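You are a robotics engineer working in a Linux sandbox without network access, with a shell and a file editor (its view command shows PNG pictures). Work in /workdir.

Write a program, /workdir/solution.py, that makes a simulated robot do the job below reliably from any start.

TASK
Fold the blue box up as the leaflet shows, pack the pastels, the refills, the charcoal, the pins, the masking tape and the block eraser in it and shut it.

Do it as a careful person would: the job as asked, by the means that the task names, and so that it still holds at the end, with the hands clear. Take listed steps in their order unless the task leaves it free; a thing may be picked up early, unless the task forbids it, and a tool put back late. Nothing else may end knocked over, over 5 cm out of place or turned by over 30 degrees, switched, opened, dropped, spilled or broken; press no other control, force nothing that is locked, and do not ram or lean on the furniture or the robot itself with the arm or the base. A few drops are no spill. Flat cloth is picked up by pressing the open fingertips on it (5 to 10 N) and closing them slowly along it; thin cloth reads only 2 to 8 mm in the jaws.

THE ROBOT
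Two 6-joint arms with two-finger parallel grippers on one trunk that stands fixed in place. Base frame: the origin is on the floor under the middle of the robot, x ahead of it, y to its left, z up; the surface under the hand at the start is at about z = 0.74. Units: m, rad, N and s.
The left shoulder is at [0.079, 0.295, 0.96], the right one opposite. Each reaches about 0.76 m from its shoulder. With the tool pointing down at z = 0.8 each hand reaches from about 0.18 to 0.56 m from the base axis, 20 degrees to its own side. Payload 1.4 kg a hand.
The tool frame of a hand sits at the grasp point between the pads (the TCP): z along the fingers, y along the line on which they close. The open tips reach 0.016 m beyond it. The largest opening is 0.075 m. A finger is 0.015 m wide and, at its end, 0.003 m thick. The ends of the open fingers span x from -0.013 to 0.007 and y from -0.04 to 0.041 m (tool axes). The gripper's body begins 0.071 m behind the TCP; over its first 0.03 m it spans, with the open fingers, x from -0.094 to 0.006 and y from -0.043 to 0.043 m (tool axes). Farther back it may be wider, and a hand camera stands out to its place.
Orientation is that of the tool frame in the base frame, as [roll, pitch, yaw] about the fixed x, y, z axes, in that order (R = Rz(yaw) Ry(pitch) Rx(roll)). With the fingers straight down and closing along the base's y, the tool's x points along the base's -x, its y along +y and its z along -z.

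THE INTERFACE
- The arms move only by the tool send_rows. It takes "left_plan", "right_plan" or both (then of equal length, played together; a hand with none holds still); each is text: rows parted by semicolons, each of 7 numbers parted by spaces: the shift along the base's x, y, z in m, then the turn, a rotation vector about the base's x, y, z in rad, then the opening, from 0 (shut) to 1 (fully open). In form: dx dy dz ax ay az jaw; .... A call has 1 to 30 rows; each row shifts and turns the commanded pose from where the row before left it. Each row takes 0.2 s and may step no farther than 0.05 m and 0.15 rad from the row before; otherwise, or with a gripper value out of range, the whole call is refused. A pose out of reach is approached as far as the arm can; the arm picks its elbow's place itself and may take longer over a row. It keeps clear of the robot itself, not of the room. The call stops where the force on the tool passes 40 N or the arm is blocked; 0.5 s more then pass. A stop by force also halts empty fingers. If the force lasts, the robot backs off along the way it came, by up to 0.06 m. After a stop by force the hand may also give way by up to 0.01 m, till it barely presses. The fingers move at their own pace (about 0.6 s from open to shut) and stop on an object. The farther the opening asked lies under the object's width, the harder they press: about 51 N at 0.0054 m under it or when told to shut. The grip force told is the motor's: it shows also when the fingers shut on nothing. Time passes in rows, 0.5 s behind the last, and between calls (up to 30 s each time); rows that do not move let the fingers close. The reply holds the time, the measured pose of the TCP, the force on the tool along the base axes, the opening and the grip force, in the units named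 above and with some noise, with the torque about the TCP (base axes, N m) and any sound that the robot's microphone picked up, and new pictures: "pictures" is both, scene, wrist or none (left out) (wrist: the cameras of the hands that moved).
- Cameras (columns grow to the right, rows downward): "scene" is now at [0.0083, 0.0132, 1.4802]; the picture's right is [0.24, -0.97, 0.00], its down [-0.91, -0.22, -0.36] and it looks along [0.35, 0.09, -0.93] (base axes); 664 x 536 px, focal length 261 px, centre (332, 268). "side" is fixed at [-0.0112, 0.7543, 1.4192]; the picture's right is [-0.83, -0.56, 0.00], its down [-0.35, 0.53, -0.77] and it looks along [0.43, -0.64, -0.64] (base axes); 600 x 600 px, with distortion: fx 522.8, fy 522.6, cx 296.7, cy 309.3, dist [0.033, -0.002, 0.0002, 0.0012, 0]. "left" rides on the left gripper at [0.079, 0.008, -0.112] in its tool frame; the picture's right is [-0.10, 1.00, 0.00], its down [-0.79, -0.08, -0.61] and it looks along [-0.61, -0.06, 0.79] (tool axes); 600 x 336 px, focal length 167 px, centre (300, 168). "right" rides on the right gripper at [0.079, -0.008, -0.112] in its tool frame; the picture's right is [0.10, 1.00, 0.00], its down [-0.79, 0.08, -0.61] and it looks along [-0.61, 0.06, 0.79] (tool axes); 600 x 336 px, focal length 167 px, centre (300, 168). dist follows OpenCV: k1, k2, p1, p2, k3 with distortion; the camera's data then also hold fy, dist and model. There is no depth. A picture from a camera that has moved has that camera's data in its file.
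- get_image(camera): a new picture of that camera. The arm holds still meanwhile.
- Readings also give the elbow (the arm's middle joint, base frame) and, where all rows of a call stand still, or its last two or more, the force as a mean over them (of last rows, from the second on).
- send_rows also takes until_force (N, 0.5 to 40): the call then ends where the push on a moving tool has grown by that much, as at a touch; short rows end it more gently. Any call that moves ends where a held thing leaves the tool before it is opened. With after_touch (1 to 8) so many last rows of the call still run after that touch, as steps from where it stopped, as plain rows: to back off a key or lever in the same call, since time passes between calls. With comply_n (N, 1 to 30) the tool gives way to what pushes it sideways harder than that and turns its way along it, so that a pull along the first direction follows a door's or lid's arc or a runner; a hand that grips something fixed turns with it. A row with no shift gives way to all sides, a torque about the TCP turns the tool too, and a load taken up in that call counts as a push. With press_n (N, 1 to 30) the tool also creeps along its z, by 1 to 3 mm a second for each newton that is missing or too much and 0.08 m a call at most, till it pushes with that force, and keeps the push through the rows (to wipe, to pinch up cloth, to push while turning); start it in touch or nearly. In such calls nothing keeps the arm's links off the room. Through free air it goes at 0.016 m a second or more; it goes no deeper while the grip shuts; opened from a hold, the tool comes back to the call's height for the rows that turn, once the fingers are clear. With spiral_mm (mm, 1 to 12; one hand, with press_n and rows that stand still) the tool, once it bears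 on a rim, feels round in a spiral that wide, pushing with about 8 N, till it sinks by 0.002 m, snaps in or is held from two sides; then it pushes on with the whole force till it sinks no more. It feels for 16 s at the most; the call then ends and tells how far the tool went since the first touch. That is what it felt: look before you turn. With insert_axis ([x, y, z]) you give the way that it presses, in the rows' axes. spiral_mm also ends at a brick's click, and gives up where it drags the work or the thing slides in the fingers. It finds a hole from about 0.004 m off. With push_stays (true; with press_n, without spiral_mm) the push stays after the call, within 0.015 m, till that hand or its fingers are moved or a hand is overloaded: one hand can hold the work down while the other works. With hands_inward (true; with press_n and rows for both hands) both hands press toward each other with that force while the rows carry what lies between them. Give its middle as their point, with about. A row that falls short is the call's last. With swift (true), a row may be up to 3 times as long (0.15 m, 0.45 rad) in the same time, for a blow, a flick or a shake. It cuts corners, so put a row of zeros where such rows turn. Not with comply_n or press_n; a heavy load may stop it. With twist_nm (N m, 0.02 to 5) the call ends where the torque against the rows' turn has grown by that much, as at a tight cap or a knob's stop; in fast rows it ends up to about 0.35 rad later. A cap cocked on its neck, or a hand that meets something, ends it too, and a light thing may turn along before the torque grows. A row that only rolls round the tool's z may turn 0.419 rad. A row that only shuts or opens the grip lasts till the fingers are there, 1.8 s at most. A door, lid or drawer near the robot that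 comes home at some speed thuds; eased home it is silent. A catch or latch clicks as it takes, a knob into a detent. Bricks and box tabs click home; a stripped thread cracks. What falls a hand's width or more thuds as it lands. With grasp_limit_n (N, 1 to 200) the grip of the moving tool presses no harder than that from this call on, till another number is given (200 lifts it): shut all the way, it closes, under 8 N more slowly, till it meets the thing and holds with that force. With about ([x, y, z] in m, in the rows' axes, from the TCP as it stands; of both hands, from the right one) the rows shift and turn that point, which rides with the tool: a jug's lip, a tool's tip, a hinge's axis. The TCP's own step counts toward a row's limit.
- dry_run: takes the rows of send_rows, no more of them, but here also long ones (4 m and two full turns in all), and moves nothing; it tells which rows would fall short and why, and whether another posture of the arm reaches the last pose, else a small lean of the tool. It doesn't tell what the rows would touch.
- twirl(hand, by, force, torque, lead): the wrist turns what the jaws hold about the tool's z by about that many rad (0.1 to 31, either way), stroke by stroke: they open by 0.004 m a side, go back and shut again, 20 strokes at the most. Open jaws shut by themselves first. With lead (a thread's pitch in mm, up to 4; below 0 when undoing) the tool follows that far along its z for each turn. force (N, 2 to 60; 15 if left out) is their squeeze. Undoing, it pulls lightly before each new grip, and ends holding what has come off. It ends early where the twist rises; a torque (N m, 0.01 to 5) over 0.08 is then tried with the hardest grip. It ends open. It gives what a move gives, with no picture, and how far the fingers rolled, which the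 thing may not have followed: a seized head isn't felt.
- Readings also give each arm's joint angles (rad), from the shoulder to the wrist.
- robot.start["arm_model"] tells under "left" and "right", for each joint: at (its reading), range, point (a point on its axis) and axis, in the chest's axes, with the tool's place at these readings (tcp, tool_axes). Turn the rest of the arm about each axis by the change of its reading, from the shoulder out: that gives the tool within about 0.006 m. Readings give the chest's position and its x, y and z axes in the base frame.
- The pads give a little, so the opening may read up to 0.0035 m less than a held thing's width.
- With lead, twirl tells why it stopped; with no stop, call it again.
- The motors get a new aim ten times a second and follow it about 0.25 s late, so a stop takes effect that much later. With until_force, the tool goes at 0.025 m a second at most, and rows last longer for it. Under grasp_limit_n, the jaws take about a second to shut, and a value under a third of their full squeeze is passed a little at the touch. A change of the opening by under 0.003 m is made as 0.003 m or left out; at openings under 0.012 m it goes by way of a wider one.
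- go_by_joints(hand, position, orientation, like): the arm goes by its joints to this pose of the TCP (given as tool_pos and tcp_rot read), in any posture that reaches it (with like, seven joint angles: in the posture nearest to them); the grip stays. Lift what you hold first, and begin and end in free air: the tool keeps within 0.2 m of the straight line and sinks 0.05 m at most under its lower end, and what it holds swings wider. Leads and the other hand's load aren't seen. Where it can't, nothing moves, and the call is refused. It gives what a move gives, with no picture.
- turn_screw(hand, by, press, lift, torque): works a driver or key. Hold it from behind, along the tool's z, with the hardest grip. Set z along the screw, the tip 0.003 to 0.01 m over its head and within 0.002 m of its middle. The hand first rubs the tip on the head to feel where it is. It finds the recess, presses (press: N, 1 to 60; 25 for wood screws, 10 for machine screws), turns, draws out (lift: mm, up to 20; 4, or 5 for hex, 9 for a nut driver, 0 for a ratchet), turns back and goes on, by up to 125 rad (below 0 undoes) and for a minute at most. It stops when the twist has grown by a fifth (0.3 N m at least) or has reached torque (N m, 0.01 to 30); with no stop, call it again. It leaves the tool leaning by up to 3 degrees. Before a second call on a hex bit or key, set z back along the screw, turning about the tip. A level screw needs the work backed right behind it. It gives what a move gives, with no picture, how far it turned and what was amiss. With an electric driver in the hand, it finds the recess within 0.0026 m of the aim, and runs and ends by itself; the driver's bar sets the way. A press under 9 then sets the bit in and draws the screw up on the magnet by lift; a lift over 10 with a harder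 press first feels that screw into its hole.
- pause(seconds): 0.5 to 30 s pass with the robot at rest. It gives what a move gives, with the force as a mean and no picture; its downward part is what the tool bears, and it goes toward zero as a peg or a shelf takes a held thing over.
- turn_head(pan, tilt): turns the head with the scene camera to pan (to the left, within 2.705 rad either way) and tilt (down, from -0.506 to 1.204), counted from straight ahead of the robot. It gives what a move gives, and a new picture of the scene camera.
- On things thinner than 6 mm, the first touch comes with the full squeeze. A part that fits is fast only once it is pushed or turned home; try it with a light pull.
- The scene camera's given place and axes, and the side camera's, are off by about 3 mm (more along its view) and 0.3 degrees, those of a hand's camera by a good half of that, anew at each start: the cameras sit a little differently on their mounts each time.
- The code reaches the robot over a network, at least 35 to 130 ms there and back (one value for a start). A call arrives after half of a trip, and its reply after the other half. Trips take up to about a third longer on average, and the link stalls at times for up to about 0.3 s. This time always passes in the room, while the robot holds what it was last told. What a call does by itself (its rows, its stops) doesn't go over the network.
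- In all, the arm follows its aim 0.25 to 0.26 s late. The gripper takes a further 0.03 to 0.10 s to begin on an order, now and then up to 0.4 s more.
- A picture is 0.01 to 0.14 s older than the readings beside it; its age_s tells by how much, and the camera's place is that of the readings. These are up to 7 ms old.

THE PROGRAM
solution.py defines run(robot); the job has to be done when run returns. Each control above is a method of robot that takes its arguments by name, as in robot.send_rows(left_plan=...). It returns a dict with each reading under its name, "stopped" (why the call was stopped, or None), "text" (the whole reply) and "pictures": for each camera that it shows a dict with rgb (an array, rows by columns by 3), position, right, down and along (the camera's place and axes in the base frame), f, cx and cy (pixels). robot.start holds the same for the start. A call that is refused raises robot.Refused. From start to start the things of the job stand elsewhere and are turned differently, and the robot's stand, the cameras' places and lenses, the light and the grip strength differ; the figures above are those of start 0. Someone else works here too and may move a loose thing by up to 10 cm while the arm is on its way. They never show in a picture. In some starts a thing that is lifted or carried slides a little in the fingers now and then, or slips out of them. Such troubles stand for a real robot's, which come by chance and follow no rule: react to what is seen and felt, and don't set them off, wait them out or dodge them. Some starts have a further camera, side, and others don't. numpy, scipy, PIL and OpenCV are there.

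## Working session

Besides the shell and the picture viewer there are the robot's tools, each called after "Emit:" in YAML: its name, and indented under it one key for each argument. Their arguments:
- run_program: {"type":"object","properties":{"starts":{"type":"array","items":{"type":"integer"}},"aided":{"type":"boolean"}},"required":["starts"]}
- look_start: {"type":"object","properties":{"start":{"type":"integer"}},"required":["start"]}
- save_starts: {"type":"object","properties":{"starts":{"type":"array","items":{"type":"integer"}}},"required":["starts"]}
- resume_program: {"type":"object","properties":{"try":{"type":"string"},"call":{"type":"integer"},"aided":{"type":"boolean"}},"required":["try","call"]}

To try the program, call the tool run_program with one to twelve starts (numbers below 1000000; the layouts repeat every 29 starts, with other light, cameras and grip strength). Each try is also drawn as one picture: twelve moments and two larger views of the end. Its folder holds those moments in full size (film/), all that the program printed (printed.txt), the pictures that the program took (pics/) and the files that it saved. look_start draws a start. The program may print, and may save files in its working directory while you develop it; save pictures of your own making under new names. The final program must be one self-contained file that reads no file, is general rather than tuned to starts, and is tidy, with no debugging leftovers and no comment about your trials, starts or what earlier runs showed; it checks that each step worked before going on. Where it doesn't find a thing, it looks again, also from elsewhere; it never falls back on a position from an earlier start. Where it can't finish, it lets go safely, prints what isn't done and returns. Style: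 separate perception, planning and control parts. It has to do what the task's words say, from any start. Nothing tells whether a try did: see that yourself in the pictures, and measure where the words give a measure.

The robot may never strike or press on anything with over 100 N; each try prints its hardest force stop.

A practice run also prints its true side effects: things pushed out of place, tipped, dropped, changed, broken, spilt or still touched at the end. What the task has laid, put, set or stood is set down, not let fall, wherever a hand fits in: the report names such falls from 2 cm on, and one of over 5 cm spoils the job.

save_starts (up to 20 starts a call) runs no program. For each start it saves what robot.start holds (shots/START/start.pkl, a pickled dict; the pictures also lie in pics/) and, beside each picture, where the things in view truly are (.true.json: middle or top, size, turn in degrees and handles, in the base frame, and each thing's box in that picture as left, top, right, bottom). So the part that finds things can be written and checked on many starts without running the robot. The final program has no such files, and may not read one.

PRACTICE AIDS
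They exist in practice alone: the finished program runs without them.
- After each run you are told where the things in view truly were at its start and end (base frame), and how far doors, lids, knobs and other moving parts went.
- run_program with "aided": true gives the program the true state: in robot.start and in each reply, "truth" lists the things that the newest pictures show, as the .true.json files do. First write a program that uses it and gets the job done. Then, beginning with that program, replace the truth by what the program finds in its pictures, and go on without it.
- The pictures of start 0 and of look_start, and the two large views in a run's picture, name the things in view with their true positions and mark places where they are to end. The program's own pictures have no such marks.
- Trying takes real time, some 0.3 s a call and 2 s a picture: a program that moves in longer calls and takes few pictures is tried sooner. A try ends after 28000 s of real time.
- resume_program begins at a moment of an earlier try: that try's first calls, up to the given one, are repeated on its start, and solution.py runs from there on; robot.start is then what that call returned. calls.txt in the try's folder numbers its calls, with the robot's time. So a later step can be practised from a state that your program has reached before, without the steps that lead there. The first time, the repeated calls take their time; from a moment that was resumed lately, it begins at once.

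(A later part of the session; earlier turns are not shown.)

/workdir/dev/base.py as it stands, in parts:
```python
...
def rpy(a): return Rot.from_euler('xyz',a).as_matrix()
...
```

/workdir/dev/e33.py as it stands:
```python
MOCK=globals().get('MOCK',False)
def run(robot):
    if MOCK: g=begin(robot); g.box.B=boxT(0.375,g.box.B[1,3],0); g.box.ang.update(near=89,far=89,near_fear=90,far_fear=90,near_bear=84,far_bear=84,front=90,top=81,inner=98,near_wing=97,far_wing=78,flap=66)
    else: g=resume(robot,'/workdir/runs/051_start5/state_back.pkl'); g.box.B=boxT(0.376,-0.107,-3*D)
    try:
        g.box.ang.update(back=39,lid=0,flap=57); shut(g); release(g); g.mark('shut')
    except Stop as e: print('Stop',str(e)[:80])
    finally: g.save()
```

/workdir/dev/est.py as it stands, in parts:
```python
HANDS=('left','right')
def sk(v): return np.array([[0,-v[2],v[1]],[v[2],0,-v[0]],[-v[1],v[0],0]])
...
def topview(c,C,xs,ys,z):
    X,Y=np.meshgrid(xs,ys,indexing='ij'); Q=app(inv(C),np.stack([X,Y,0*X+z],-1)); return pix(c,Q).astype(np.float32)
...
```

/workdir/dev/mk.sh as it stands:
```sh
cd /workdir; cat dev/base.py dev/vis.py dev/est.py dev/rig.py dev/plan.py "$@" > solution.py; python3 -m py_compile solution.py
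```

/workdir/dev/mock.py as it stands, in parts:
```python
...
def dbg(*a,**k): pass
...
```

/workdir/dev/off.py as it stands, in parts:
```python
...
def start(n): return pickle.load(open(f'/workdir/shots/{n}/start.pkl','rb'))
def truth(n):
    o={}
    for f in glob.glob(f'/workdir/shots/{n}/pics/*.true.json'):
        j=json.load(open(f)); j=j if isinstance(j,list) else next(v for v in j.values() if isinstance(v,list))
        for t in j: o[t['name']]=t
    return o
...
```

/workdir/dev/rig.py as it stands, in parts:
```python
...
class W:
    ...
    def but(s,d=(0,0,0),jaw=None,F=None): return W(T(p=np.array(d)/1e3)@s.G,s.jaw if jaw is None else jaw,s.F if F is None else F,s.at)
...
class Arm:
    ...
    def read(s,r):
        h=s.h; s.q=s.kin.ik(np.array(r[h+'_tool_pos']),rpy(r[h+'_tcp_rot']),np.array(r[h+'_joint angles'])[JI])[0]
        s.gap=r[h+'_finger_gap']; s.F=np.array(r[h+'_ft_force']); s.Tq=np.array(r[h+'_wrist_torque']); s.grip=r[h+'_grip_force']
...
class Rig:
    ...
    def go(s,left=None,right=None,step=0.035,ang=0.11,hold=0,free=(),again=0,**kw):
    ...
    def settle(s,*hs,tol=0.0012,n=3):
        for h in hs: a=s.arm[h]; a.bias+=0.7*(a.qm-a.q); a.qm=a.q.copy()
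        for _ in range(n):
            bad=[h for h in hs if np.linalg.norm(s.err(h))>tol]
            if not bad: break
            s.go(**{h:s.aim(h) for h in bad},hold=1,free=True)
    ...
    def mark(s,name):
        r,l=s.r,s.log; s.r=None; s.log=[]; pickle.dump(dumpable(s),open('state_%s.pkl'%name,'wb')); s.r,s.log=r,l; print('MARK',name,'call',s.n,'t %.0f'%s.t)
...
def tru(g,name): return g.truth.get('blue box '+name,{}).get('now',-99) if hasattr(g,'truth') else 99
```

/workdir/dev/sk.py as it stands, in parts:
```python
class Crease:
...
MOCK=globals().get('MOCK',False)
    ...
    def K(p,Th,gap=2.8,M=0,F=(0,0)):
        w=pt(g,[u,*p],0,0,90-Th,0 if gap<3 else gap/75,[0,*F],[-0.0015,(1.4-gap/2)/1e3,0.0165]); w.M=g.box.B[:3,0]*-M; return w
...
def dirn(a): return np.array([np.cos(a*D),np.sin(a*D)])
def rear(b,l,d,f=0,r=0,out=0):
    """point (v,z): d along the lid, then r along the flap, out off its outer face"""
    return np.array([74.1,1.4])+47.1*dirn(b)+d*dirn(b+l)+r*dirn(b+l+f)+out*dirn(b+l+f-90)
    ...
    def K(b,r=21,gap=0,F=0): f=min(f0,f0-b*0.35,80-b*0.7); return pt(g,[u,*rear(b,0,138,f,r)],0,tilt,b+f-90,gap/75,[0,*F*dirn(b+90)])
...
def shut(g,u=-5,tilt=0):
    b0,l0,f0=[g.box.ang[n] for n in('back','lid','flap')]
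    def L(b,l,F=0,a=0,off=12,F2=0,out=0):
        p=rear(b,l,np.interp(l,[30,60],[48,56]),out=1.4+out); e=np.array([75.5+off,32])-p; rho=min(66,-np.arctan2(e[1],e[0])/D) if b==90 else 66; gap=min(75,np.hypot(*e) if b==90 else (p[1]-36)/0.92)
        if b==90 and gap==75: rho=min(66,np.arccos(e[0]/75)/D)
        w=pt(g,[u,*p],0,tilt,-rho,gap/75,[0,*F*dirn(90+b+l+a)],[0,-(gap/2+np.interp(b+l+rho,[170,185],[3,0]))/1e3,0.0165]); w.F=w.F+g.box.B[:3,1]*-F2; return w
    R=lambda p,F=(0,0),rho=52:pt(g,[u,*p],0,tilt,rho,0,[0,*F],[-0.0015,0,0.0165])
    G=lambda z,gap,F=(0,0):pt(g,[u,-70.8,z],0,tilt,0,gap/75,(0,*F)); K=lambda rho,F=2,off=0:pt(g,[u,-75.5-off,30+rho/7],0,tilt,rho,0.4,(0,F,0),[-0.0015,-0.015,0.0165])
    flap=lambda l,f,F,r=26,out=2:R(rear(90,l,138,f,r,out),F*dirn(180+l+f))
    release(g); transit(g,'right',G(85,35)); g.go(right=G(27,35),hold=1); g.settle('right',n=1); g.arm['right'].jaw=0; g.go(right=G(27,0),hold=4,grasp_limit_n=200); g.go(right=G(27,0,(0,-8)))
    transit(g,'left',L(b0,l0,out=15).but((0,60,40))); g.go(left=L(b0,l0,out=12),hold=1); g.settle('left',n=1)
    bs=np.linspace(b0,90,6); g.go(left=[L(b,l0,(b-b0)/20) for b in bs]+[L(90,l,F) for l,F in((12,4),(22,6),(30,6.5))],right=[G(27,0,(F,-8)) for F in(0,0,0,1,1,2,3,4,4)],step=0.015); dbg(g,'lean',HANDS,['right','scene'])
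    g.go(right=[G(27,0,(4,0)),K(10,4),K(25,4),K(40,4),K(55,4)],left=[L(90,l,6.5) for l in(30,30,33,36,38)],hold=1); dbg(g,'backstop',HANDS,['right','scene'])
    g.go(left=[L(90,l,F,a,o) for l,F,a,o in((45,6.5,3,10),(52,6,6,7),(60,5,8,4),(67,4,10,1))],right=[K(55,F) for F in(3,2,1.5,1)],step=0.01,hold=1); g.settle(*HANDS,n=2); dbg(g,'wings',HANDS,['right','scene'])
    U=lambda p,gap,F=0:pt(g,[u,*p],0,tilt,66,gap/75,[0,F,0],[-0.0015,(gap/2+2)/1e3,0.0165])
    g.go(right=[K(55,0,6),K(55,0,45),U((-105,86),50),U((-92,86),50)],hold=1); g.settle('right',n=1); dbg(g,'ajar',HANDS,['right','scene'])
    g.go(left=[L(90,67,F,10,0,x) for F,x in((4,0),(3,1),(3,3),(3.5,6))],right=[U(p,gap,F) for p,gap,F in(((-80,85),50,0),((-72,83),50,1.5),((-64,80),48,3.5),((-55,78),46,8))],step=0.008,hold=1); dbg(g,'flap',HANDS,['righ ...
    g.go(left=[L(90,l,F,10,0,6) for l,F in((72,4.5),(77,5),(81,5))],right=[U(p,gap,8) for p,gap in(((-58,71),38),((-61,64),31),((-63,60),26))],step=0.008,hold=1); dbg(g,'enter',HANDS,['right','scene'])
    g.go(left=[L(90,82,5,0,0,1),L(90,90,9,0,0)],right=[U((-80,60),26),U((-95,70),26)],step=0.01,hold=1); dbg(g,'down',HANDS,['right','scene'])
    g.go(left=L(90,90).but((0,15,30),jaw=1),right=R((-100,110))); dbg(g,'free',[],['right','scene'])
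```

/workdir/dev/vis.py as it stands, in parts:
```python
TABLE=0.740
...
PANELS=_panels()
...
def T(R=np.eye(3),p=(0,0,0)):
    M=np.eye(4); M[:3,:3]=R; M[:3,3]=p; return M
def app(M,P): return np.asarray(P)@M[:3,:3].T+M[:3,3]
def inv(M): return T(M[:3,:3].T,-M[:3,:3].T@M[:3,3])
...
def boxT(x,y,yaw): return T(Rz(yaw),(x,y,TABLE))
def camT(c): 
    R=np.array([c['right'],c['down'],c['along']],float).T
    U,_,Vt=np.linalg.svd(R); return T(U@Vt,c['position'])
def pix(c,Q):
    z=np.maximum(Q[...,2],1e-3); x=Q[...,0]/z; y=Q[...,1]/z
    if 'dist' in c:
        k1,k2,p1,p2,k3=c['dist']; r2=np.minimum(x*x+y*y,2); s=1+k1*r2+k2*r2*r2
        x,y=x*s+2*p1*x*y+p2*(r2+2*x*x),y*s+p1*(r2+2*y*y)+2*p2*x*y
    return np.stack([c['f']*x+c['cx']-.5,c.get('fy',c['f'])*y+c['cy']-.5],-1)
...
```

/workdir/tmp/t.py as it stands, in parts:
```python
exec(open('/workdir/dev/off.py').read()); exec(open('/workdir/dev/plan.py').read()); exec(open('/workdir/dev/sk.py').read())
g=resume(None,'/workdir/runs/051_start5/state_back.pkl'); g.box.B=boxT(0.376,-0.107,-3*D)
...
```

Emit:
resume_program:
  try: "051_start5"
  call: 537
  aided: true

```text
start 5: the program ran to its end; ended at 860 s after 39 calls; force stops 0; side effects: none; picture: runs/059_start5/film.png
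truly, at the start (base frame, m): blue box middle [0.441, -0.107, 0.741], turned 6.0 degrees; pastels middle [0.598, 0.316, 0.753], turned 93.0 degrees; blue box inside top [0.441, -0.105, 0.743], turned 6.0 degrees; refills middle [0.484, -0.518, 0.753], turned 32.0 degrees; charcoal middle [0.513, 0.318, 0.753], turned 83.0 degrees; pins middle [0.444, -0.443, 0.753], turned 22.0 degrees; masking tape middle [0.428, 0.32, 0.754], turned 92.0 degrees; block eraser middle [0.404, -0.368, 0.753], turned 31.0 degrees; cork pad middle [0.444, -0.443, 0.742], turned 28.0 degrees; felt pad middle [0.513, 0.318, 0.742], turned 89.0 degrees; square button middle [0.58, -0.585, 0.748], turned -90.0 degrees; rocker button middle [0.58, -0.53, 0.748], turned -90.0 degrees; blue box lid flap middle [0.413, 0.17, 0.741], turned to 0.0 degrees (shut 90.0, open 0.0); handset back shell middle [0.553, -0.74, 0.75], turned -90.0 degrees; big round button middle [0.63, -0.585, 0.748], turned -90.0 degrees; square button middle [0.63, -0.53, 0.748], turned -90.0 degrees
truly, at the end (base frame, m): blue box middle [0.376, -0.12, 0.741], turned -4.0 degrees; pastels middle [0.598, 0.316, 0.753], turned 93.0 degrees; blue box inside top [0.376, -0.118, 0.743], turned -4.0 degrees; refills middle [0.484, -0.518, 0.753], turned 32.0 degrees; charcoal middle [0.513, 0.318, 0.753], turned 83.0 degrees; pins middle [0.444, -0.443, 0.753], turned 22.0 degrees; masking tape middle [0.428, 0.32, 0.754], turned 92.0 degrees; block eraser middle [0.404, -0.368, 0.753], turned 31.0 degrees; cork pad middle [0.444, -0.443, 0.742], turned 28.0 degrees; blue box wall top middle [0.371, -0.191, 0.789], turned to 79.8 degrees (shut 90.0, open 0.0); blue box left front ear middle [0.304, -0.186, 0.765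], turned to 89.6 degrees (shut 90.0, open 0.0); blue box front wall middle [0.371, -0.194, 0.765], turned to 89.5 degrees (shut 90.0, open 0.0); blue box inner wall middle [0.371, -0.187, 0.767], turned to 99.2 degrees (shut 90.0, open 0.0); felt pad middle [0.513, 0.318, 0.742], turned 89.0 degrees; blue box left side middle [0.279, -0.114, 0.765], turned to 89.1 degrees (shut 90.0, open 0.0); rocker button middle [0.58, -0.53, 0.748], turned -90.0 degrees
truly, parts that move: blue box lid flap turns from 90 (shut) to 0 (open) degrees: 0 at the start, -26.4 to 96.9 on the way, -0.5 at the end; blue box left front ear turns from 90 (shut) to 0 (open) degrees: 89.6 at the start, 89.6 to 90.5 on the way, 89.6 at the end; blue box wall top turns from 90 (shut) to 0 (open) degrees: 81 at the start, 79.7 to 81 on the way, 79.8 at the end; blue box front wall turns from 90 (shut) to 0 (open) degrees: 89.5 at the start, 89.5 to 90.5 on the way, 89.5 at the end; blue box inner wall turns from 90 (shut) to 0 (open) degrees: 98.1 at the start, 98.1 to 99.8 on the way, 99.2 at the end; blue box left side turns from 90 (shut) to 0 (open) degrees: 88.7 at the start, 88.7 to 89.1 on the way, 89.1 at the end; blue box right side turns from 90 (shut) to 0 (open) degrees: 89.7 at the start, 89.7 to 89.7 on the way, 89.7 at the end; blue box left back ear turns from 90 (shut) to 0 (open) degrees: 84.3 at the start, 84.3 to 92.2 on the way, 89 at the end
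#551 lean |l -3,85,31.3 -3,48,90.9 F1,2,-2 g70.3/1 |r -7,-64,27.1 -7,-73,27.0 F-6,-5,3 g8.7/56 |box 372,-108,742 y-4 t0 wall_top=81 inner_wall=100 front_wall=90 back_wall=91 lid=31 left_front_ear=90 left_back_ear=90 right_back_ear=90
#554 backstop |l -3,86,30.0 -3,42,85.5 F5,1,-0 g70.3/1 |r -6,-58,62.9 -6,-75,38.1 F-4,-1,2 g30.2/1 |box 372,-110,741 y-3 t0 lid=38
#559 wings |l -4,76,32.5 -4,23,72.0 F-5,6,5 g65.8/0 |r -5,-60,60.3 -5,-78,36.0 F-4,-2,1 g30.0/0 |box 372,-113,741 y-3 t0 wall_top=80 lid_flap=59 lid=62
#563 ajar |l -3,73,32.8 -4,20,72.8 F1,1,4 g66.1/0 |r -4,-93,84.2 -4,-113,38.4 F3,-3,-4 g50.1/0 |box 371,-116,741 y-3 t0 
#566 flap |l -6,70,34.2 -5,19,74.5 F-1,11,4 g65.5/0 |r -8,-57,70.1 -7,-77,27.7 F2,-14,-6 g47.0/0 |box 371,-115,741 y-3 t0 front_wall=90 lid_flap=97
#569 enter |l -6,69,37.7 -6,14,65.9 F-2,16,14 g62.2/0 |r -7,-65,49.8 -7,-76,27.0 F-3,-7,1 g25.5/0 |box 371,-113,741 y-3 t0 lid_flap=81 lid=69 left_front_ear=90 left_back_ear=92
#572 down |l -3,69,29.8 -2,12,48.6 F-3,-1,7 g60.2/2 |r -5,-99,61.3 -5,-111,38.1 F-2,2,-0 g25.8/0 |box 372,-119,741 y-2 t0 lid_flap=-26 back_wall=87 lid=91 front_wall=90 left_back_ear=89 left_front_ear=90
#575 free |box 370,-117,741 y-2 t0 lid=64 lid_flap=-0 back_wall=82 right_back_ear=89
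MARK shut call 576 t 860
```

```bash
cd /workdir; python3 - <<'E'
s=open('dev/sk.py').read()
i=s.index("    g.go(left=[L(90,l,F,a,o) for l,F,a,o in((45,6.5,3,10)")
s=s[:i]+'''    g.go(left=[L(90,l,F,a,o) for l,F,a,o in((45,6.5,3,10),(52,6,6,7),(60,5,8,6),(68,4.5,10,5))],right=[K(55,F) for F in(3,2,1.5,1)],step=0.01,hold=1); dbg(g,'wings',HANDS,['right','scene'])
    U=lambda p,F=(0,0):R(p,F,66); flap=lambda l,f,F,r=24,out=2:U(rear(90,l,138,f,r,out),F*dirn(180+l+f))
    g.go(right=[K(55,0,6),K(55,0,45),U((-125,86))],hold=1); g.settle('right',n=1); dbg(g,'ajar',HANDS,['right','scene']); g.mark('ajar')
    if not MOCK: b=g.truth['blue box']; g.box.B=boxT(*b['centre'][:2],b['yaw']*D); l=tru(g,'lid')
    else: l=66
    g.go(left=L(90,68,4.5,10,1),right=flap(68,f0,0,out=15),hold=1); g.settle(*HANDS,n=1); dbg(g,'ready',HANDS,['right','scene'])
    g.go(left=[L(90,68,F,10,1,x) for F,x in((4,0),(3,1),(3,3),(3.5,5))],right=[flap(68,f,F,r) for f,F,r in zip(np.linspace(f0,110,4),(0,1.5,3.5,5.5),(28,26,24,22))],step=0.008,hold=1); dbg(g,'flap',HANDS,['right','scene'])
    g.go(left=[L(90,l,5,10,1,5) for l in(72,77)],right=[flap(72,108,5.5,21),flap(77,106,6,18)],step=0.008,hold=1); dbg(g,'enter',HANDS,['right','scene'])
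    g.go(left=[L(90,81,5,5,1,4),L(90,84,5,0,1,0),L(90,90,9,0,1)],right=[flap(81,100,5,12),U((-85,62)),U((-95,70))],step=0.01,hold=1); dbg(g,'down',HANDS,['right','scene'])
    g.go(left=L(90,90).but((0,15,30),jaw=1),right=U((-110,90))); dbg(g,'free',[],['right','scene'])
'''
open('dev/sk.py','w').write(s)
E
python3 dev/mock.py dev/plan.py,dev/sk.py,dev/e33.py 5; bash dev/mk.sh dev/sk.py dev/e33.py
```

```text
5 y-107 t36 shut:233 hull l 5 flap; shut:234 hull l 0 flap; shut:235 hull l 0 lid; shut:236 hull l 4 far_wing 
```

Emit:
resume_program:
  try: "051_start5"
  call: 537
  aided: true

```text
start 5: the program ran to its end; ended at 860 s after 41 calls; force stops 0; side effects: none; picture: runs/060_start5/film.png
truly, at the start (base frame, m): blue box middle [0.441, -0.107, 0.741], turned 6.0 degrees; pastels middle [0.598, 0.316, 0.753], turned 93.0 degrees; blue box inside top [0.441, -0.105, 0.743], turned 6.0 degrees; refills middle [0.484, -0.518, 0.753], turned 32.0 degrees; charcoal middle [0.513, 0.318, 0.753], turned 83.0 degrees; pins middle [0.444, -0.443, 0.753], turned 22.0 degrees; masking tape middle [0.428, 0.32, 0.754], turned 92.0 degrees; block eraser middle [0.404, -0.368, 0.753], turned 31.0 degrees; cork pad middle [0.444, -0.443, 0.742], turned 28.0 degrees; felt pad middle [0.513, 0.318, 0.742], turned 89.0 degrees; square button middle [0.58, -0.585, 0.748], turned -90.0 degrees; rocker button middle [0.58, -0.53, 0.748], turned -90.0 degrees; blue box lid flap middle [0.413, 0.17, 0.741], turned to 0.0 degrees (shut 90.0, open 0.0); handset back shell middle [0.553, -0.74, 0.75], turned -90.0 degrees; big round button middle [0.63, -0.585, 0.748], turned -90.0 degrees; square button middle [0.63, -0.53, 0.748], turned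 -90.0 degrees
truly, at the end (base frame, m): blue box middle [0.37, -0.117, 0.741], turned -5.0 degrees; pastels middle [0.598, 0.316, 0.753], turned 93.0 degrees; blue box inside top [0.37, -0.115, 0.743], turned -5.0 degrees; refills middle [0.484, -0.518, 0.753], turned 32.0 degrees; charcoal middle [0.513, 0.318, 0.753], turned 83.0 degrees; pins middle [0.444, -0.443, 0.753], turned 22.0 degrees; masking tape middle [0.428, 0.32, 0.754], turned 92.0 degrees; block eraser middle [0.404, -0.368, 0.753], turned 31.0 degrees; cork pad middle [0.444, -0.443, 0.742], turned 28.0 degrees; blue box wall top middle [0.364, -0.187, 0.789], turned to 79.9 degrees (shut 90.0, open 0.0); blue box left front ear middle [0.297, -0.182, 0.765], turned to 89.6 degrees (shut 90.0, open 0.0); blue box front wall middle [0.364, -0.191, 0.765], turned to 89.5 degrees (shut 90.0, open 0.0); blue box inner wall middle [0.365, -0.184, 0.767], turned to 99.1 degrees (shut 90.0, open 0.0); blue box lid flap middle [0.365, -0.179, 0.763], turned to 84.5 degrees (shut 90.0, open 0.0); felt pad middle [0.513, 0.318, 0.742], turned 89.0 degrees; blue box left side middle [0.274, -0.109, 0.765], turned to 89.7 degrees (shut 90.0, open 0.0)
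truly, parts that move: blue box lid flap turns from 90 (shut) to 0 (open) degrees: 0 at the start, 0 to 103 on the way, 84.5 at the end; blue box left front ear turns from 90 (shut) to 0 (open) degrees: 89.6 at the start, 89.6 to 89.8 on the way, 89.6 at the end; blue box wall top turns from 90 (shut) to 0 (open) degrees: 81 at the start, 79.9 to 81 on the way, 79.9 at the end; blue box front wall turns from 90 (shut) to 0 (open) degrees: 89.5 at the start, 89.5 to 90.1 on the way, 89.5 at the end; blue box inner wall turns from 90 (shut) to 0 (open) degrees: 98.1 at the start, 98.1 to 99.7 on the way, 99.1 at the end; blue box left side turns from 90 (shut) to 0 (open) degrees: 88.7 at the start, 88.7 to 89.7 on the way, 89.7 at the end; blue box right side turns from 90 (shut) to 0 (open) degrees: 89.7 at the start, 89.7 to 89.7 on the way, 89.7 at the end; blue box left back ear turns from 90 (shut) to 0 (open) degrees: 84.3 at the start, 84.3 to 90.1 on the way, 89.6 at the end
#551 lean |l -2,85,30.9 -3,48,90.9 F1,2,-2 g70.3/0 |r -7,-64,27.1 -7,-73,27.0 F-6,-5,6 g8.7/56 |box 371,-109,742 y-4 t0 wall_top=81 inner_wall=100 front_wall=90 back_wall=91 lid=30 left_front_ear=90 left_back_ear=90 right_back_ear=90
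#554 backstop |l -3,85,30.1 -3,42,85.7 F-1,3,0 g70.3/0 |r -6,-57,63.3 -7,-75,38.4 F-1,-1,2 g30.2/1 |box 372,-110,741 y-3 t0 lid=38
#557 wings |l 0,82,31.8 -1,23,70.9 F-4,6,8 g70.3/0 |r -6,-60,61.5 -6,-77,36.8 F4,-4,-1 g30.0/0 |box 373,-112,741 y-4 t0 lid_flap=58 lid=62
#561 ajar |l 0,81,29.0 -0,22,67.5 F-5,3,5 g70.3/1 |r -6,-124,87.1 F-4,2,2 g0.0/43 |box 373,-112,741 y-4 t0 lid=67 lid_flap=54
MARK ajar call 561 t 846
#565 ready |l -5,74,35.6 -5,21,76.2 F6,-4,-2 g67.2/0 |r -3,-83,98.8 F0,-1,-3 g0.0/44 |box 368,-121,741 y-5 t0 lid_flap=61 back_wall=89 lid=62
#568 flap |l -6,75,30.0 -6,21,69.1 F-5,5,3 g67.2/0 |r -6,-53,80.3 F3,-7,-3 g0.0/43 |box 369,-114,741 y-5 t0 lid_flap=102 back_wall=85 lid=75
#571 enter |l -7,74,30.4 -6,18,60.5 F-7,8,4 g64.1/0 |r -3,-58,64.8 F-3,-2,2 g0.0/43 |box 369,-114,741 y-5 t0 lid_flap=103 back_wall=86 lid=82
#574 down |l -2,77,27.3 -2,18,44.7 F-6,4,5 g61.6/2 |r -5,-94,70.6 F0,-0,-3 g0.0/43 |box 371,-117,741 y-5 t0 back_wall=88 lid=95 lid_flap=84
#577 free |box 370,-117,741 y-5 t0 
MARK shut call 578 t 860
```

```bash
cd /workdir; F=1 W=0.16 C=0,0,40 python3 dev/view.py 060 3 440 scene,right ready flap free
```

```text
/workdir/runs/060_start5 6
```

View /workdir/tmp/a.png

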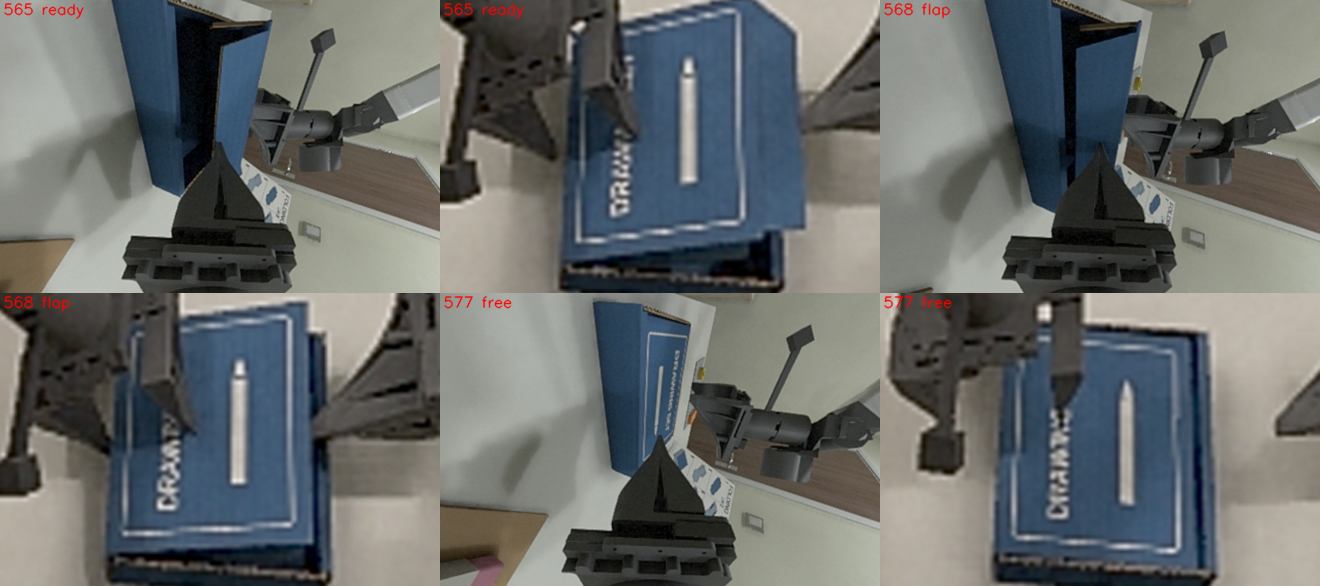

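```bash
cd /workdir; cat > tmp/t.py <<'E'
exec(open('/workdir/dev/off.py').read())
t=truth(5)
for k in('blue box','felt pad','pastels','masking tape'): print(t[k])
print([k for k in t])
st=start(5); print([k for k in st], list(st['pictures']))
E
python3 tmp/t.py; ls tmp | head -80 | tr '\n' ' '; ls shots | tr '\n' ' '
```

```text
{'name': 'blue box', 'centre': [0.441, -0.107, 0.741], 'size': [0.193, 0.148, 0.003], 'yaw': 6.0, 'tilt': 0, 'foot_top_z': [0.74, 0.743], 'box': [27, 134, 147, 201]}
{'name': 'felt pad', 'centre': [0.513, 0.318, 0.742], 'size': [0.116, 0.26, 0.005], 'yaw': 89.0, 'tilt': 0, 'foot_top_z': [0.74, 0.745], 'box': [229, 140, 289, 213]}
{'name': 'pastels', 'centre': [0.598, 0.316, 0.753], 'size': [0.072, 0.04, 0.017], 'yaw': 93.0, 'tilt': 0, 'foot_top_z': [0.745, 0.762], 'box': [261, 198, 282, 213]}
{'name': 'masking tape', 'centre': [0.428, 0.32, 0.754], 'size': [0.041, 0.041, 0.018], 'yaw': 92.0, 'tilt': 0, 'foot_top_z': [0.745, 0.763], 'box': [259, 151, 267, 169]}
['blue box', 'pastels', 'blue box inside', 'refills', 'charcoal', 'pins', 'masking tape', 'block eraser', 'cork pad', 'felt pad', 'square button', 'rocker button', 'blue box lid flap', 'handset back shell', 'big round button']
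['stopped', 'text', 'time_s', 'left_tool_pos', 'left_tcp_rot', 'left_ft_force', 'left_wrist_torque', 'left_finger_gap', 'left_grip_force', 'left_joint angles', 'left_elbow', 'right_tool_pos', 'right_tcp_rot', 'right_ft_force', 'right_wrist_torque', 'right_finger_gap', 'right_grip_force', 'right_joint angles', 'right_elbow', 'chest position', 'chest axes', 'head pan, tilt', 'pictures', 'arm_model'] ['scene', 'right', 'left', 'side']
a.png b.png cal.pkl cal.py cal2.py cal3.py cal4.py cal5.py geo.py guard.pkl lag.py lag2.py rect.png sph.npy t.py t1.py t2.py t3.py t4.py t5.py t6.py 0 1 10 11 12 13 14 15 16 17 18 19 2 20 21 22 23 24 25 26 27 28 3 4 5 6 7 8 9 
```

```bash
cd /workdir; cat > tmp/t.py <<'E'
exec(open('/workdir/dev/off.py').read())
ims=[]; res=0.0042
xs=np.arange(0.80,0.12,-res); ys=np.arange(0.62,-0.66,-res)
def P(p): return np.round(np.c_[(0.62-p[:,1])/res,(0.80-p[:,0])/res]*16).astype(np.int32)
for n in range(29):
    c=start(n)['pictures']['scene']; g=topview(c,camT(c),xs,ys,TABLE)
    im=cv2.remap(c['rgb'][...,::-1],g[...,0],g[...,1],cv2.INTER_LINEAR); im=(255*(im/np.percentile(im,98)).clip(0,1)**0.8).astype(np.uint8).copy()
    b=truth(n)['blue box']; B=boxT(*b['centre'][:2],b['yaw']*D); cy=app(B,[0,0.061,0])[1]; B2=boxT(0.375,cy-0.061,0)
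    for k,(_,_,_,poly) in PANELS.items():
        q=np.array(poly)/1e3; cv2.polylines(im,[P(app(B2,np.c_[q,0*q[:,0]]))],True,(0,255,255),1,cv2.LINE_AA,4)
    cv2.putText(im,'%d y%.0f a%.0f'%(n,B2[1,3]*1e3,b['yaw']),(3,14),0,0.5,(0,0,255),1,cv2.LINE_AA); ims.append(im)
ims.append(0*im)
cv2.imwrite('tmp/a.png',np.vstack([np.hstack(ims[i:i+5]) for i in range(0,30,5)]))
E
python3 tmp/t.py
```

```text
(no output)
```

View /workdir/tmp/a.png

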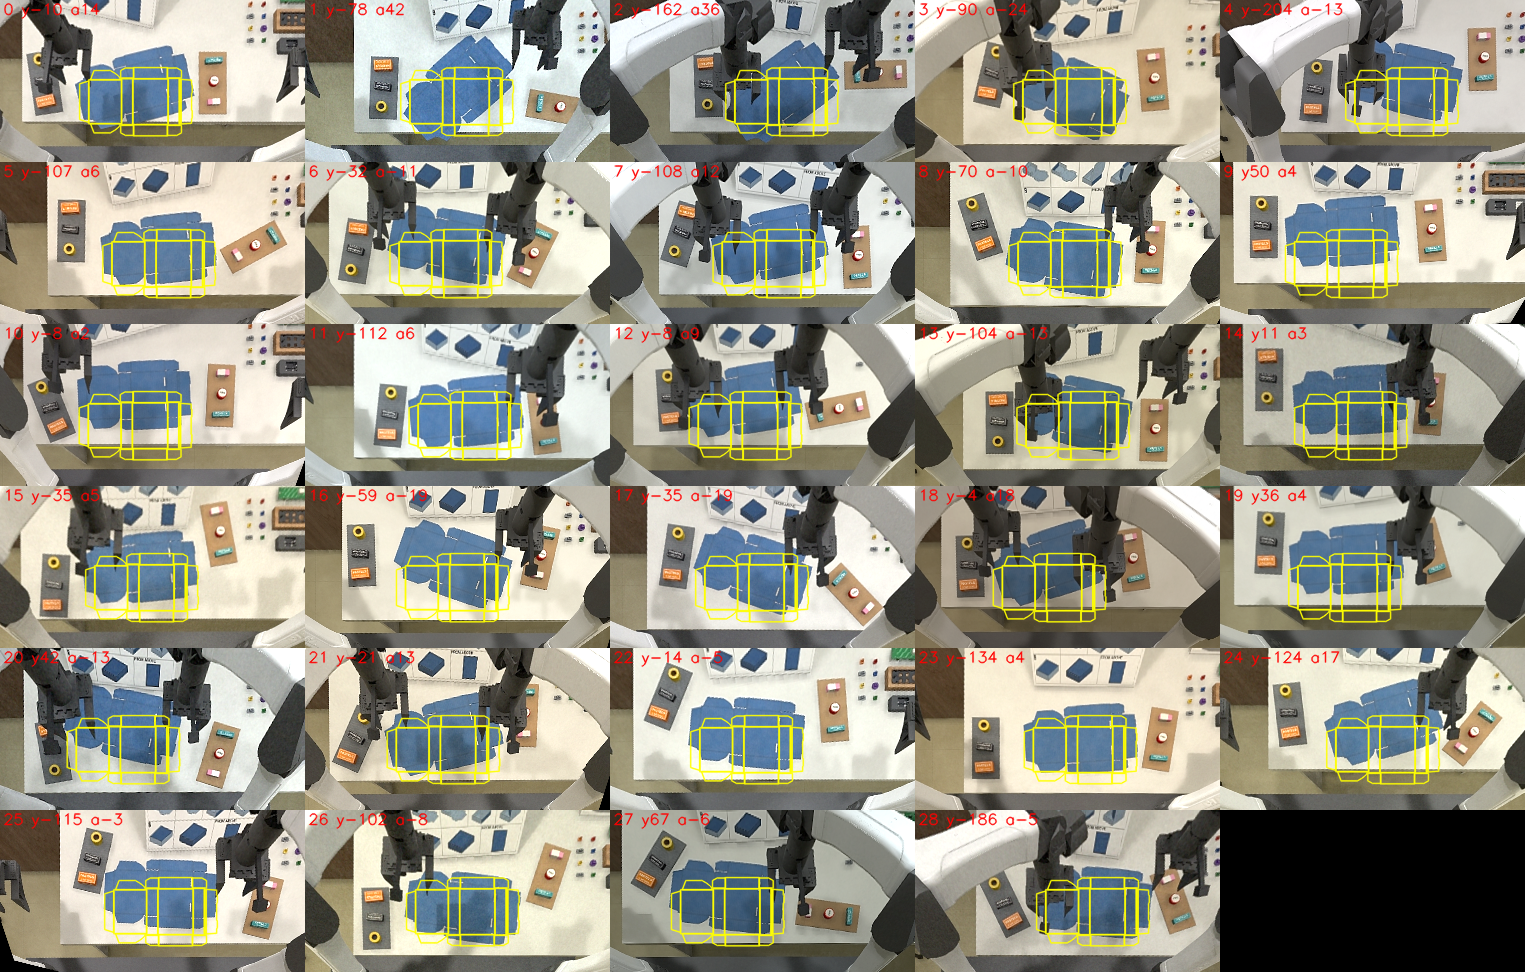

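```bash
cd /workdir; cat > tmp/t.py <<'E'
import pickle,glob
for f in sorted(glob.glob('/workdir/runs/*/log.pkl')):
    try: L=pickle.load(open(f,'rb'))
    except Exception as e: print(f,e); continue
    if L and isinstance(L[0],dict) and 'V' in L[0]: print(f[14:-8],len(L),' '.join('%d%s:%s'%(r['n'],r['tag'][:5],''.join(v['name'][0] for v in r['V'])) for r in L if r['tag'] in('rest','end','free','ready','ajar'))[:170])
E
python3 tmp/t.py | tail -34
```

```text
024_start5 24 55rest:r 68rest:r 83rest:r 98rest:l 113rest:l 127rest:l
025_start5 24 53rest:r 67rest:r 81rest:r 95rest:l 109rest:l 122rest:l
026_start5 8 143end:r 152end:r
028_start5 36 54rest:r 67rest:r 83rest:r 96rest:r 115end:r 125end:r 138end:r 151end:r
029_start5 21 117end:r 127end:r 138end:r 149end:r 160end:r
030_start5 24 116end:r 128end:r 141end:r 157end:r 172end:r 184end:r
031_start5 25 115end:r 126end:r 136end:r 144end:r 160end:l 168end:l 183rest:r
032_start5 14 150end:r 172end:r 193end:r 214end:l
033_start5 15 229rest:r 242rest:r 271end:rs
034_start5 7 274end:rs
035_start5 14 53rest:r 91end:rs
036_start5 8 309end:rs
037_start5 15 229rest:r 245rest:r 260rest:r
038_start5 15 54rest:r 70rest:r 86rest:r
039_start5 1 
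040_start5 7 124end:rs
041_start5 4 
042_start5 6 153end:rs
043_start5 5 179end:rs
044_start5 8 276end:rs
045_start5 8 311end:rs
047_start5 4 297end:rs
048_start5 9 316end:rs
049_start5 6 347end:rs
050_start5 32 366rest:l 379rest:l 395end:l 413rest:l 426rest:l 444end:l 461rest:l 474rest:l 489end:l
051_start5 8 509end:l 528end:ls 534end:ls
052_start5 7 556ajar:rs 568free:rs
053_start5 7 557ajar:rs 569free:rs
054_start5 8 559ajar:rs 571free:rs
055_start5 9 563ajar:rs 575free:rs
057_start5 8 556ajar:rs 568free:rs
058_start5 8 561ajar:rs 573free:rs
059_start5 8 563ajar:rs 575free:rs
060_start5 9 561ajar:rs 565ready:rs 577free:rs
```

```bash
cd /workdir; cat > tmp/t.py <<'E'
for f in('base','vis','est'): exec(open(f'/workdir/dev/{f}.py').read())
rows=[]
for run,n,cam in(('032',214,'left'),('044',276,'right'),('050',444,'left')):
    r=next(r for r in pickle.load(open(f'/workdir/runs/{run}_start5/log.pkl','rb')) if r['n']==n); v=next(v for v in r['V'] if v['name']==cam); I=v['c']['rgb'].astype(np.float32)[0:260,100:500]
    s=cv2.GaussianBlur(I,(0,0),0.7); b=(s[...,2]-s[...,0])/(s.sum(2)+25); f=I[...,0]-0.42*I[...,2]
    m=b>0.16; print(np.percentile(I[m],[5,50,95],axis=0), np.percentile(I[...,0][m]/I[...,2][m],[5,50,95]))
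    a=(255*(I[...,::-1]/255)**0.7).astype(np.uint8); G=lambda x:cv2.cvtColor((x.clip(0,1)*255).astype(np.uint8),cv2.COLOR_GRAY2BGR)
    rows.append(np.hstack([a,G((f+10)/90),G((0.3-b)/0.35)]))
cv2.imwrite('tmp/a.png',cv2.resize(np.vstack(rows),None,fx=1.25,fy=1.25,interpolation=cv2.INTER_CUBIC))
E
python3 tmp/t.py
```

```text
[[ 7. 13. 19.]
 [27. 40. 54.]
 [37. 54. 72.]] [0.3529 0.4906 0.5484]
[[ 6. 14. 23.]
 [24. 41. 59.]
 [42. 66. 93.]] [0.2727 0.4068 0.4643]
[[ 7. 15. 24.]
 [28. 43. 58.]
 [35. 50. 67.]] [0.3043 0.4848 0.5469]
```

View /workdir/tmp/a.png

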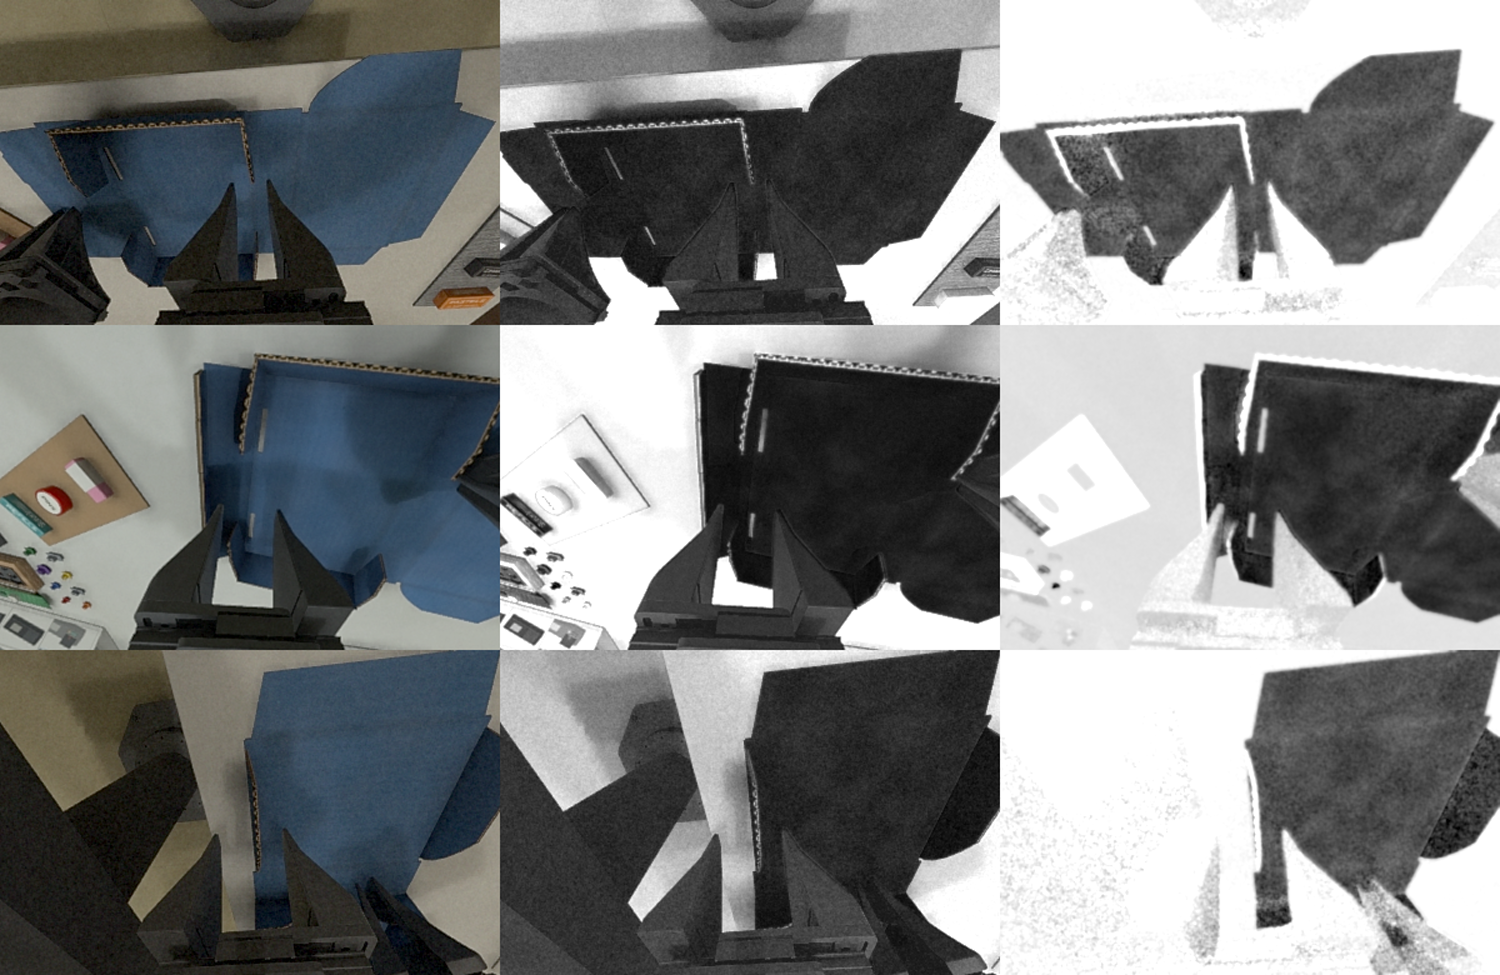

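```bash
cd /workdir; cat > tmp/t.py <<'E'
exec(open('/workdir/dev/off.py').read())
print({round(truth(n)['blue box']['centre'][2],4) for n in range(29)})
rows=[]
for h in HANDS:
    ims=[]
    for n in range(0,29,3):
        st=start(n); c=st['pictures'][h]; G=T(rpy(st[h+'_tcp_rot']),st[h+'_tool_pos']); M=inv(camT(c))@G
        I=(255*(c['rgb'][...,::-1]/255.)**0.55).astype(np.uint8); o=[]
        for s in(1,-1):
            p=pix(c,app(M,[0.0,s*st[h+'_finger_gap']/2,0.0165])); im=cv2.resize(cv2.getRectSubPix(I,(21,25),(float(p[0]),float(p[1])+4)),None,fx=7,fy=7,interpolation=cv2.INTER_CUBIC)
            cv2.circle(im,(73,59),2,(0,0,255),-1); o.append(im)
        ims.append(np.vstack(o))
        if n<7: print(h,n,np.round(inv(M)[:3,3]*1e3,1),c['f'],c['cx'],c['cy'],np.round(p,1),st[h+'_finger_gap'])
    rows.append(np.hstack(ims))
cv2.imwrite('tmp/a.png',np.vstack(rows))
E
python3 tmp/t.py
```

```text
{0.741}
left 0 [  79.4    6.7 -112.2] 167.4 300.0 168.0 [259.7 153.1] 0.075
left 3 [  77.8    7.8 -112.6] 167.4 300.0 168.0 [258.5 152. ] 0.0749
left 6 [  78.     8.3 -112.6] 167.4 300.0 168.0 [258.  152.2] 0.075
right 0 [  78.6   -7.9 -112.6] 167.4 300.0 168.0 [257.6 145.5] 0.075
right 3 [  78.8   -7.3 -112.3] 167.4 300.0 168.0 [257.1 146.1] 0.0749
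right 6 [  79.1   -7.1 -112.1] 167.4 300.0 168.0 [256.8 146.4] 0.075
```

View /workdir/tmp/a.png

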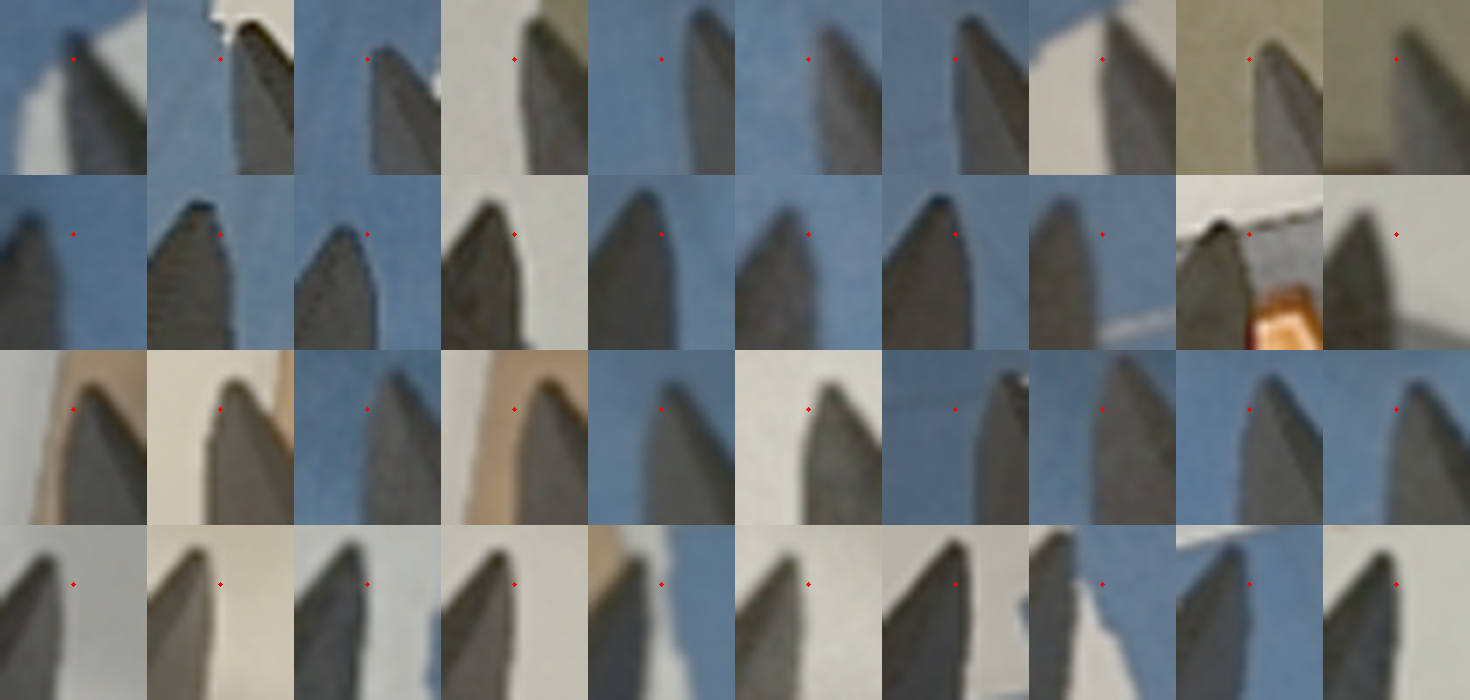

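```bash
cd /workdir; cat > tmp/t.py <<'E'
exec(open('/workdir/dev/off.py').read())
def tip(I,p):
    W=cv2.getRectSubPix(I.astype(np.float32),(21,25),(float(p[0]),float(p[1]))); W=cv2.resize(W,None,fx=8,fy=8,interpolation=cv2.INTER_CUBIC)
    b=(W[...,2]-W[...,0])/(W.sum(2)+25); top=np.r_[W[:16].reshape(-1,3),W[:100,:8].reshape(-1,3),W[:100,-8:].reshape(-1,3)]
    bt=(top[:,2]-top[:,0])/(top.sum(1)+25); kind='blue' if np.percentile(bt,5)>0.12 else 'white' if np.percentile(top.mean(1),3)>0.8*np.median(top.mean(1)) and np.median(top.mean(1))>80 else None
    if not kind: return
    F=cv2.GaussianBlur(W[...,2],(0,0),3); bg=np.median(top[:,2]); fg=np.percentile(F[140:],15); m=F<(bg+fg)/2
    w=m.sum(1); r=np.argmax(w>=48)
    if r<20: return
    return kind,p+[(np.nonzero(m[r])[0].mean()+.5)/8-.5-10,(r+.5)/8-.5-12]
for h in HANDS:
    out={1:[],-1:[]}
    for n in range(29):
        st=start(n); c=st['pictures'][h]; G=T(rpy(st[h+'_tcp_rot']),st[h+'_tool_pos']); M=inv(camT(c))@G; C=inv(M)
        for s in(1,-1):
            p=pix(c,app(M,[0.002,s*0.040,0.0155])); t=tip(c['rgb'],p)
            if t:
                d=C[:3,:3]@[(t[1][0]+.5-c['cx'])/c['f'],(t[1][1]+.5-c['cy'])/c['f'],1]; X=C[:3,3]+d*(0.003-C[0,3])/d[0]; out[s].append([t[0]=='blue',*t[1],*X[1:]*1e3,*C[:3,3]*1e3])
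    for s in out:
        a=np.array(out[s]); print(h,s,len(a),'pix',a[:,1:3].mean(0),a[:,1:3].std(0),'yz',a[:,3:5].mean(0),a[:,3:5].std(0),'blue',int(a[:,0].sum()),a[a[:,0]>0,3:5].mean(0),'cam',a[:,5:].mean(0),a[:,5:].std(0))
E
python3 tmp/t.py
```

```text
left 1 6 pix [346.4147 143.9633] [2.0729 1.3684] yz [41.0586 14.2733] [1.2501 3.0865] blue 3 [41.208  14.1344] cam [  78.8201    7.883  -112.2602] [0.4308 0.6767 0.1238]
left -1 21 pix [254.3504 151.7593] [1.1873 1.3082] yz [-39.9944  13.9514] [1.3686 2.5177] blue 14 [-40.0693  14.2208] cam [  78.7126    7.7433 -112.2929] [0.6175 0.5572 0.1656]
right 1 19 pix [344.8843 152.0387] [1.287  1.1309] yz [40.4194 13.8293] [1.4705 2.1514] blue 16 [40.5099 13.7905] cam [  78.9601   -7.643  -112.3422] [0.2503 0.3868 0.1497]
right -1 17 pix [253.6341 144.4902] [1.4961 0.9512] yz [-39.808   13.7112] [1.385  1.8711] blue 0 [nan nan] cam [  79.0296   -7.5582 -112.3402] [0.3249 0.3342 0.1291]/workdir/tmp/t.py:20: RuntimeWarning: Mean of empty slice.
  a=np.array(out[s]); print(h,s,len(a),'pix',a[:,1:3].mean(0),a[:,1:3].std(0),'yz',a[:,3:5].mean(0),a[:,3:5].std(0),'blue',int(a[:,0].sum()),a[a[:,0]>0,3:5].mean(0),'cam',a[:,5:].mean(0),a[:,5:].std(0))
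numpy/_core/_methods.py:136: RuntimeWarning: invalid value encountered in divide
  ret = um.true_divide(
```

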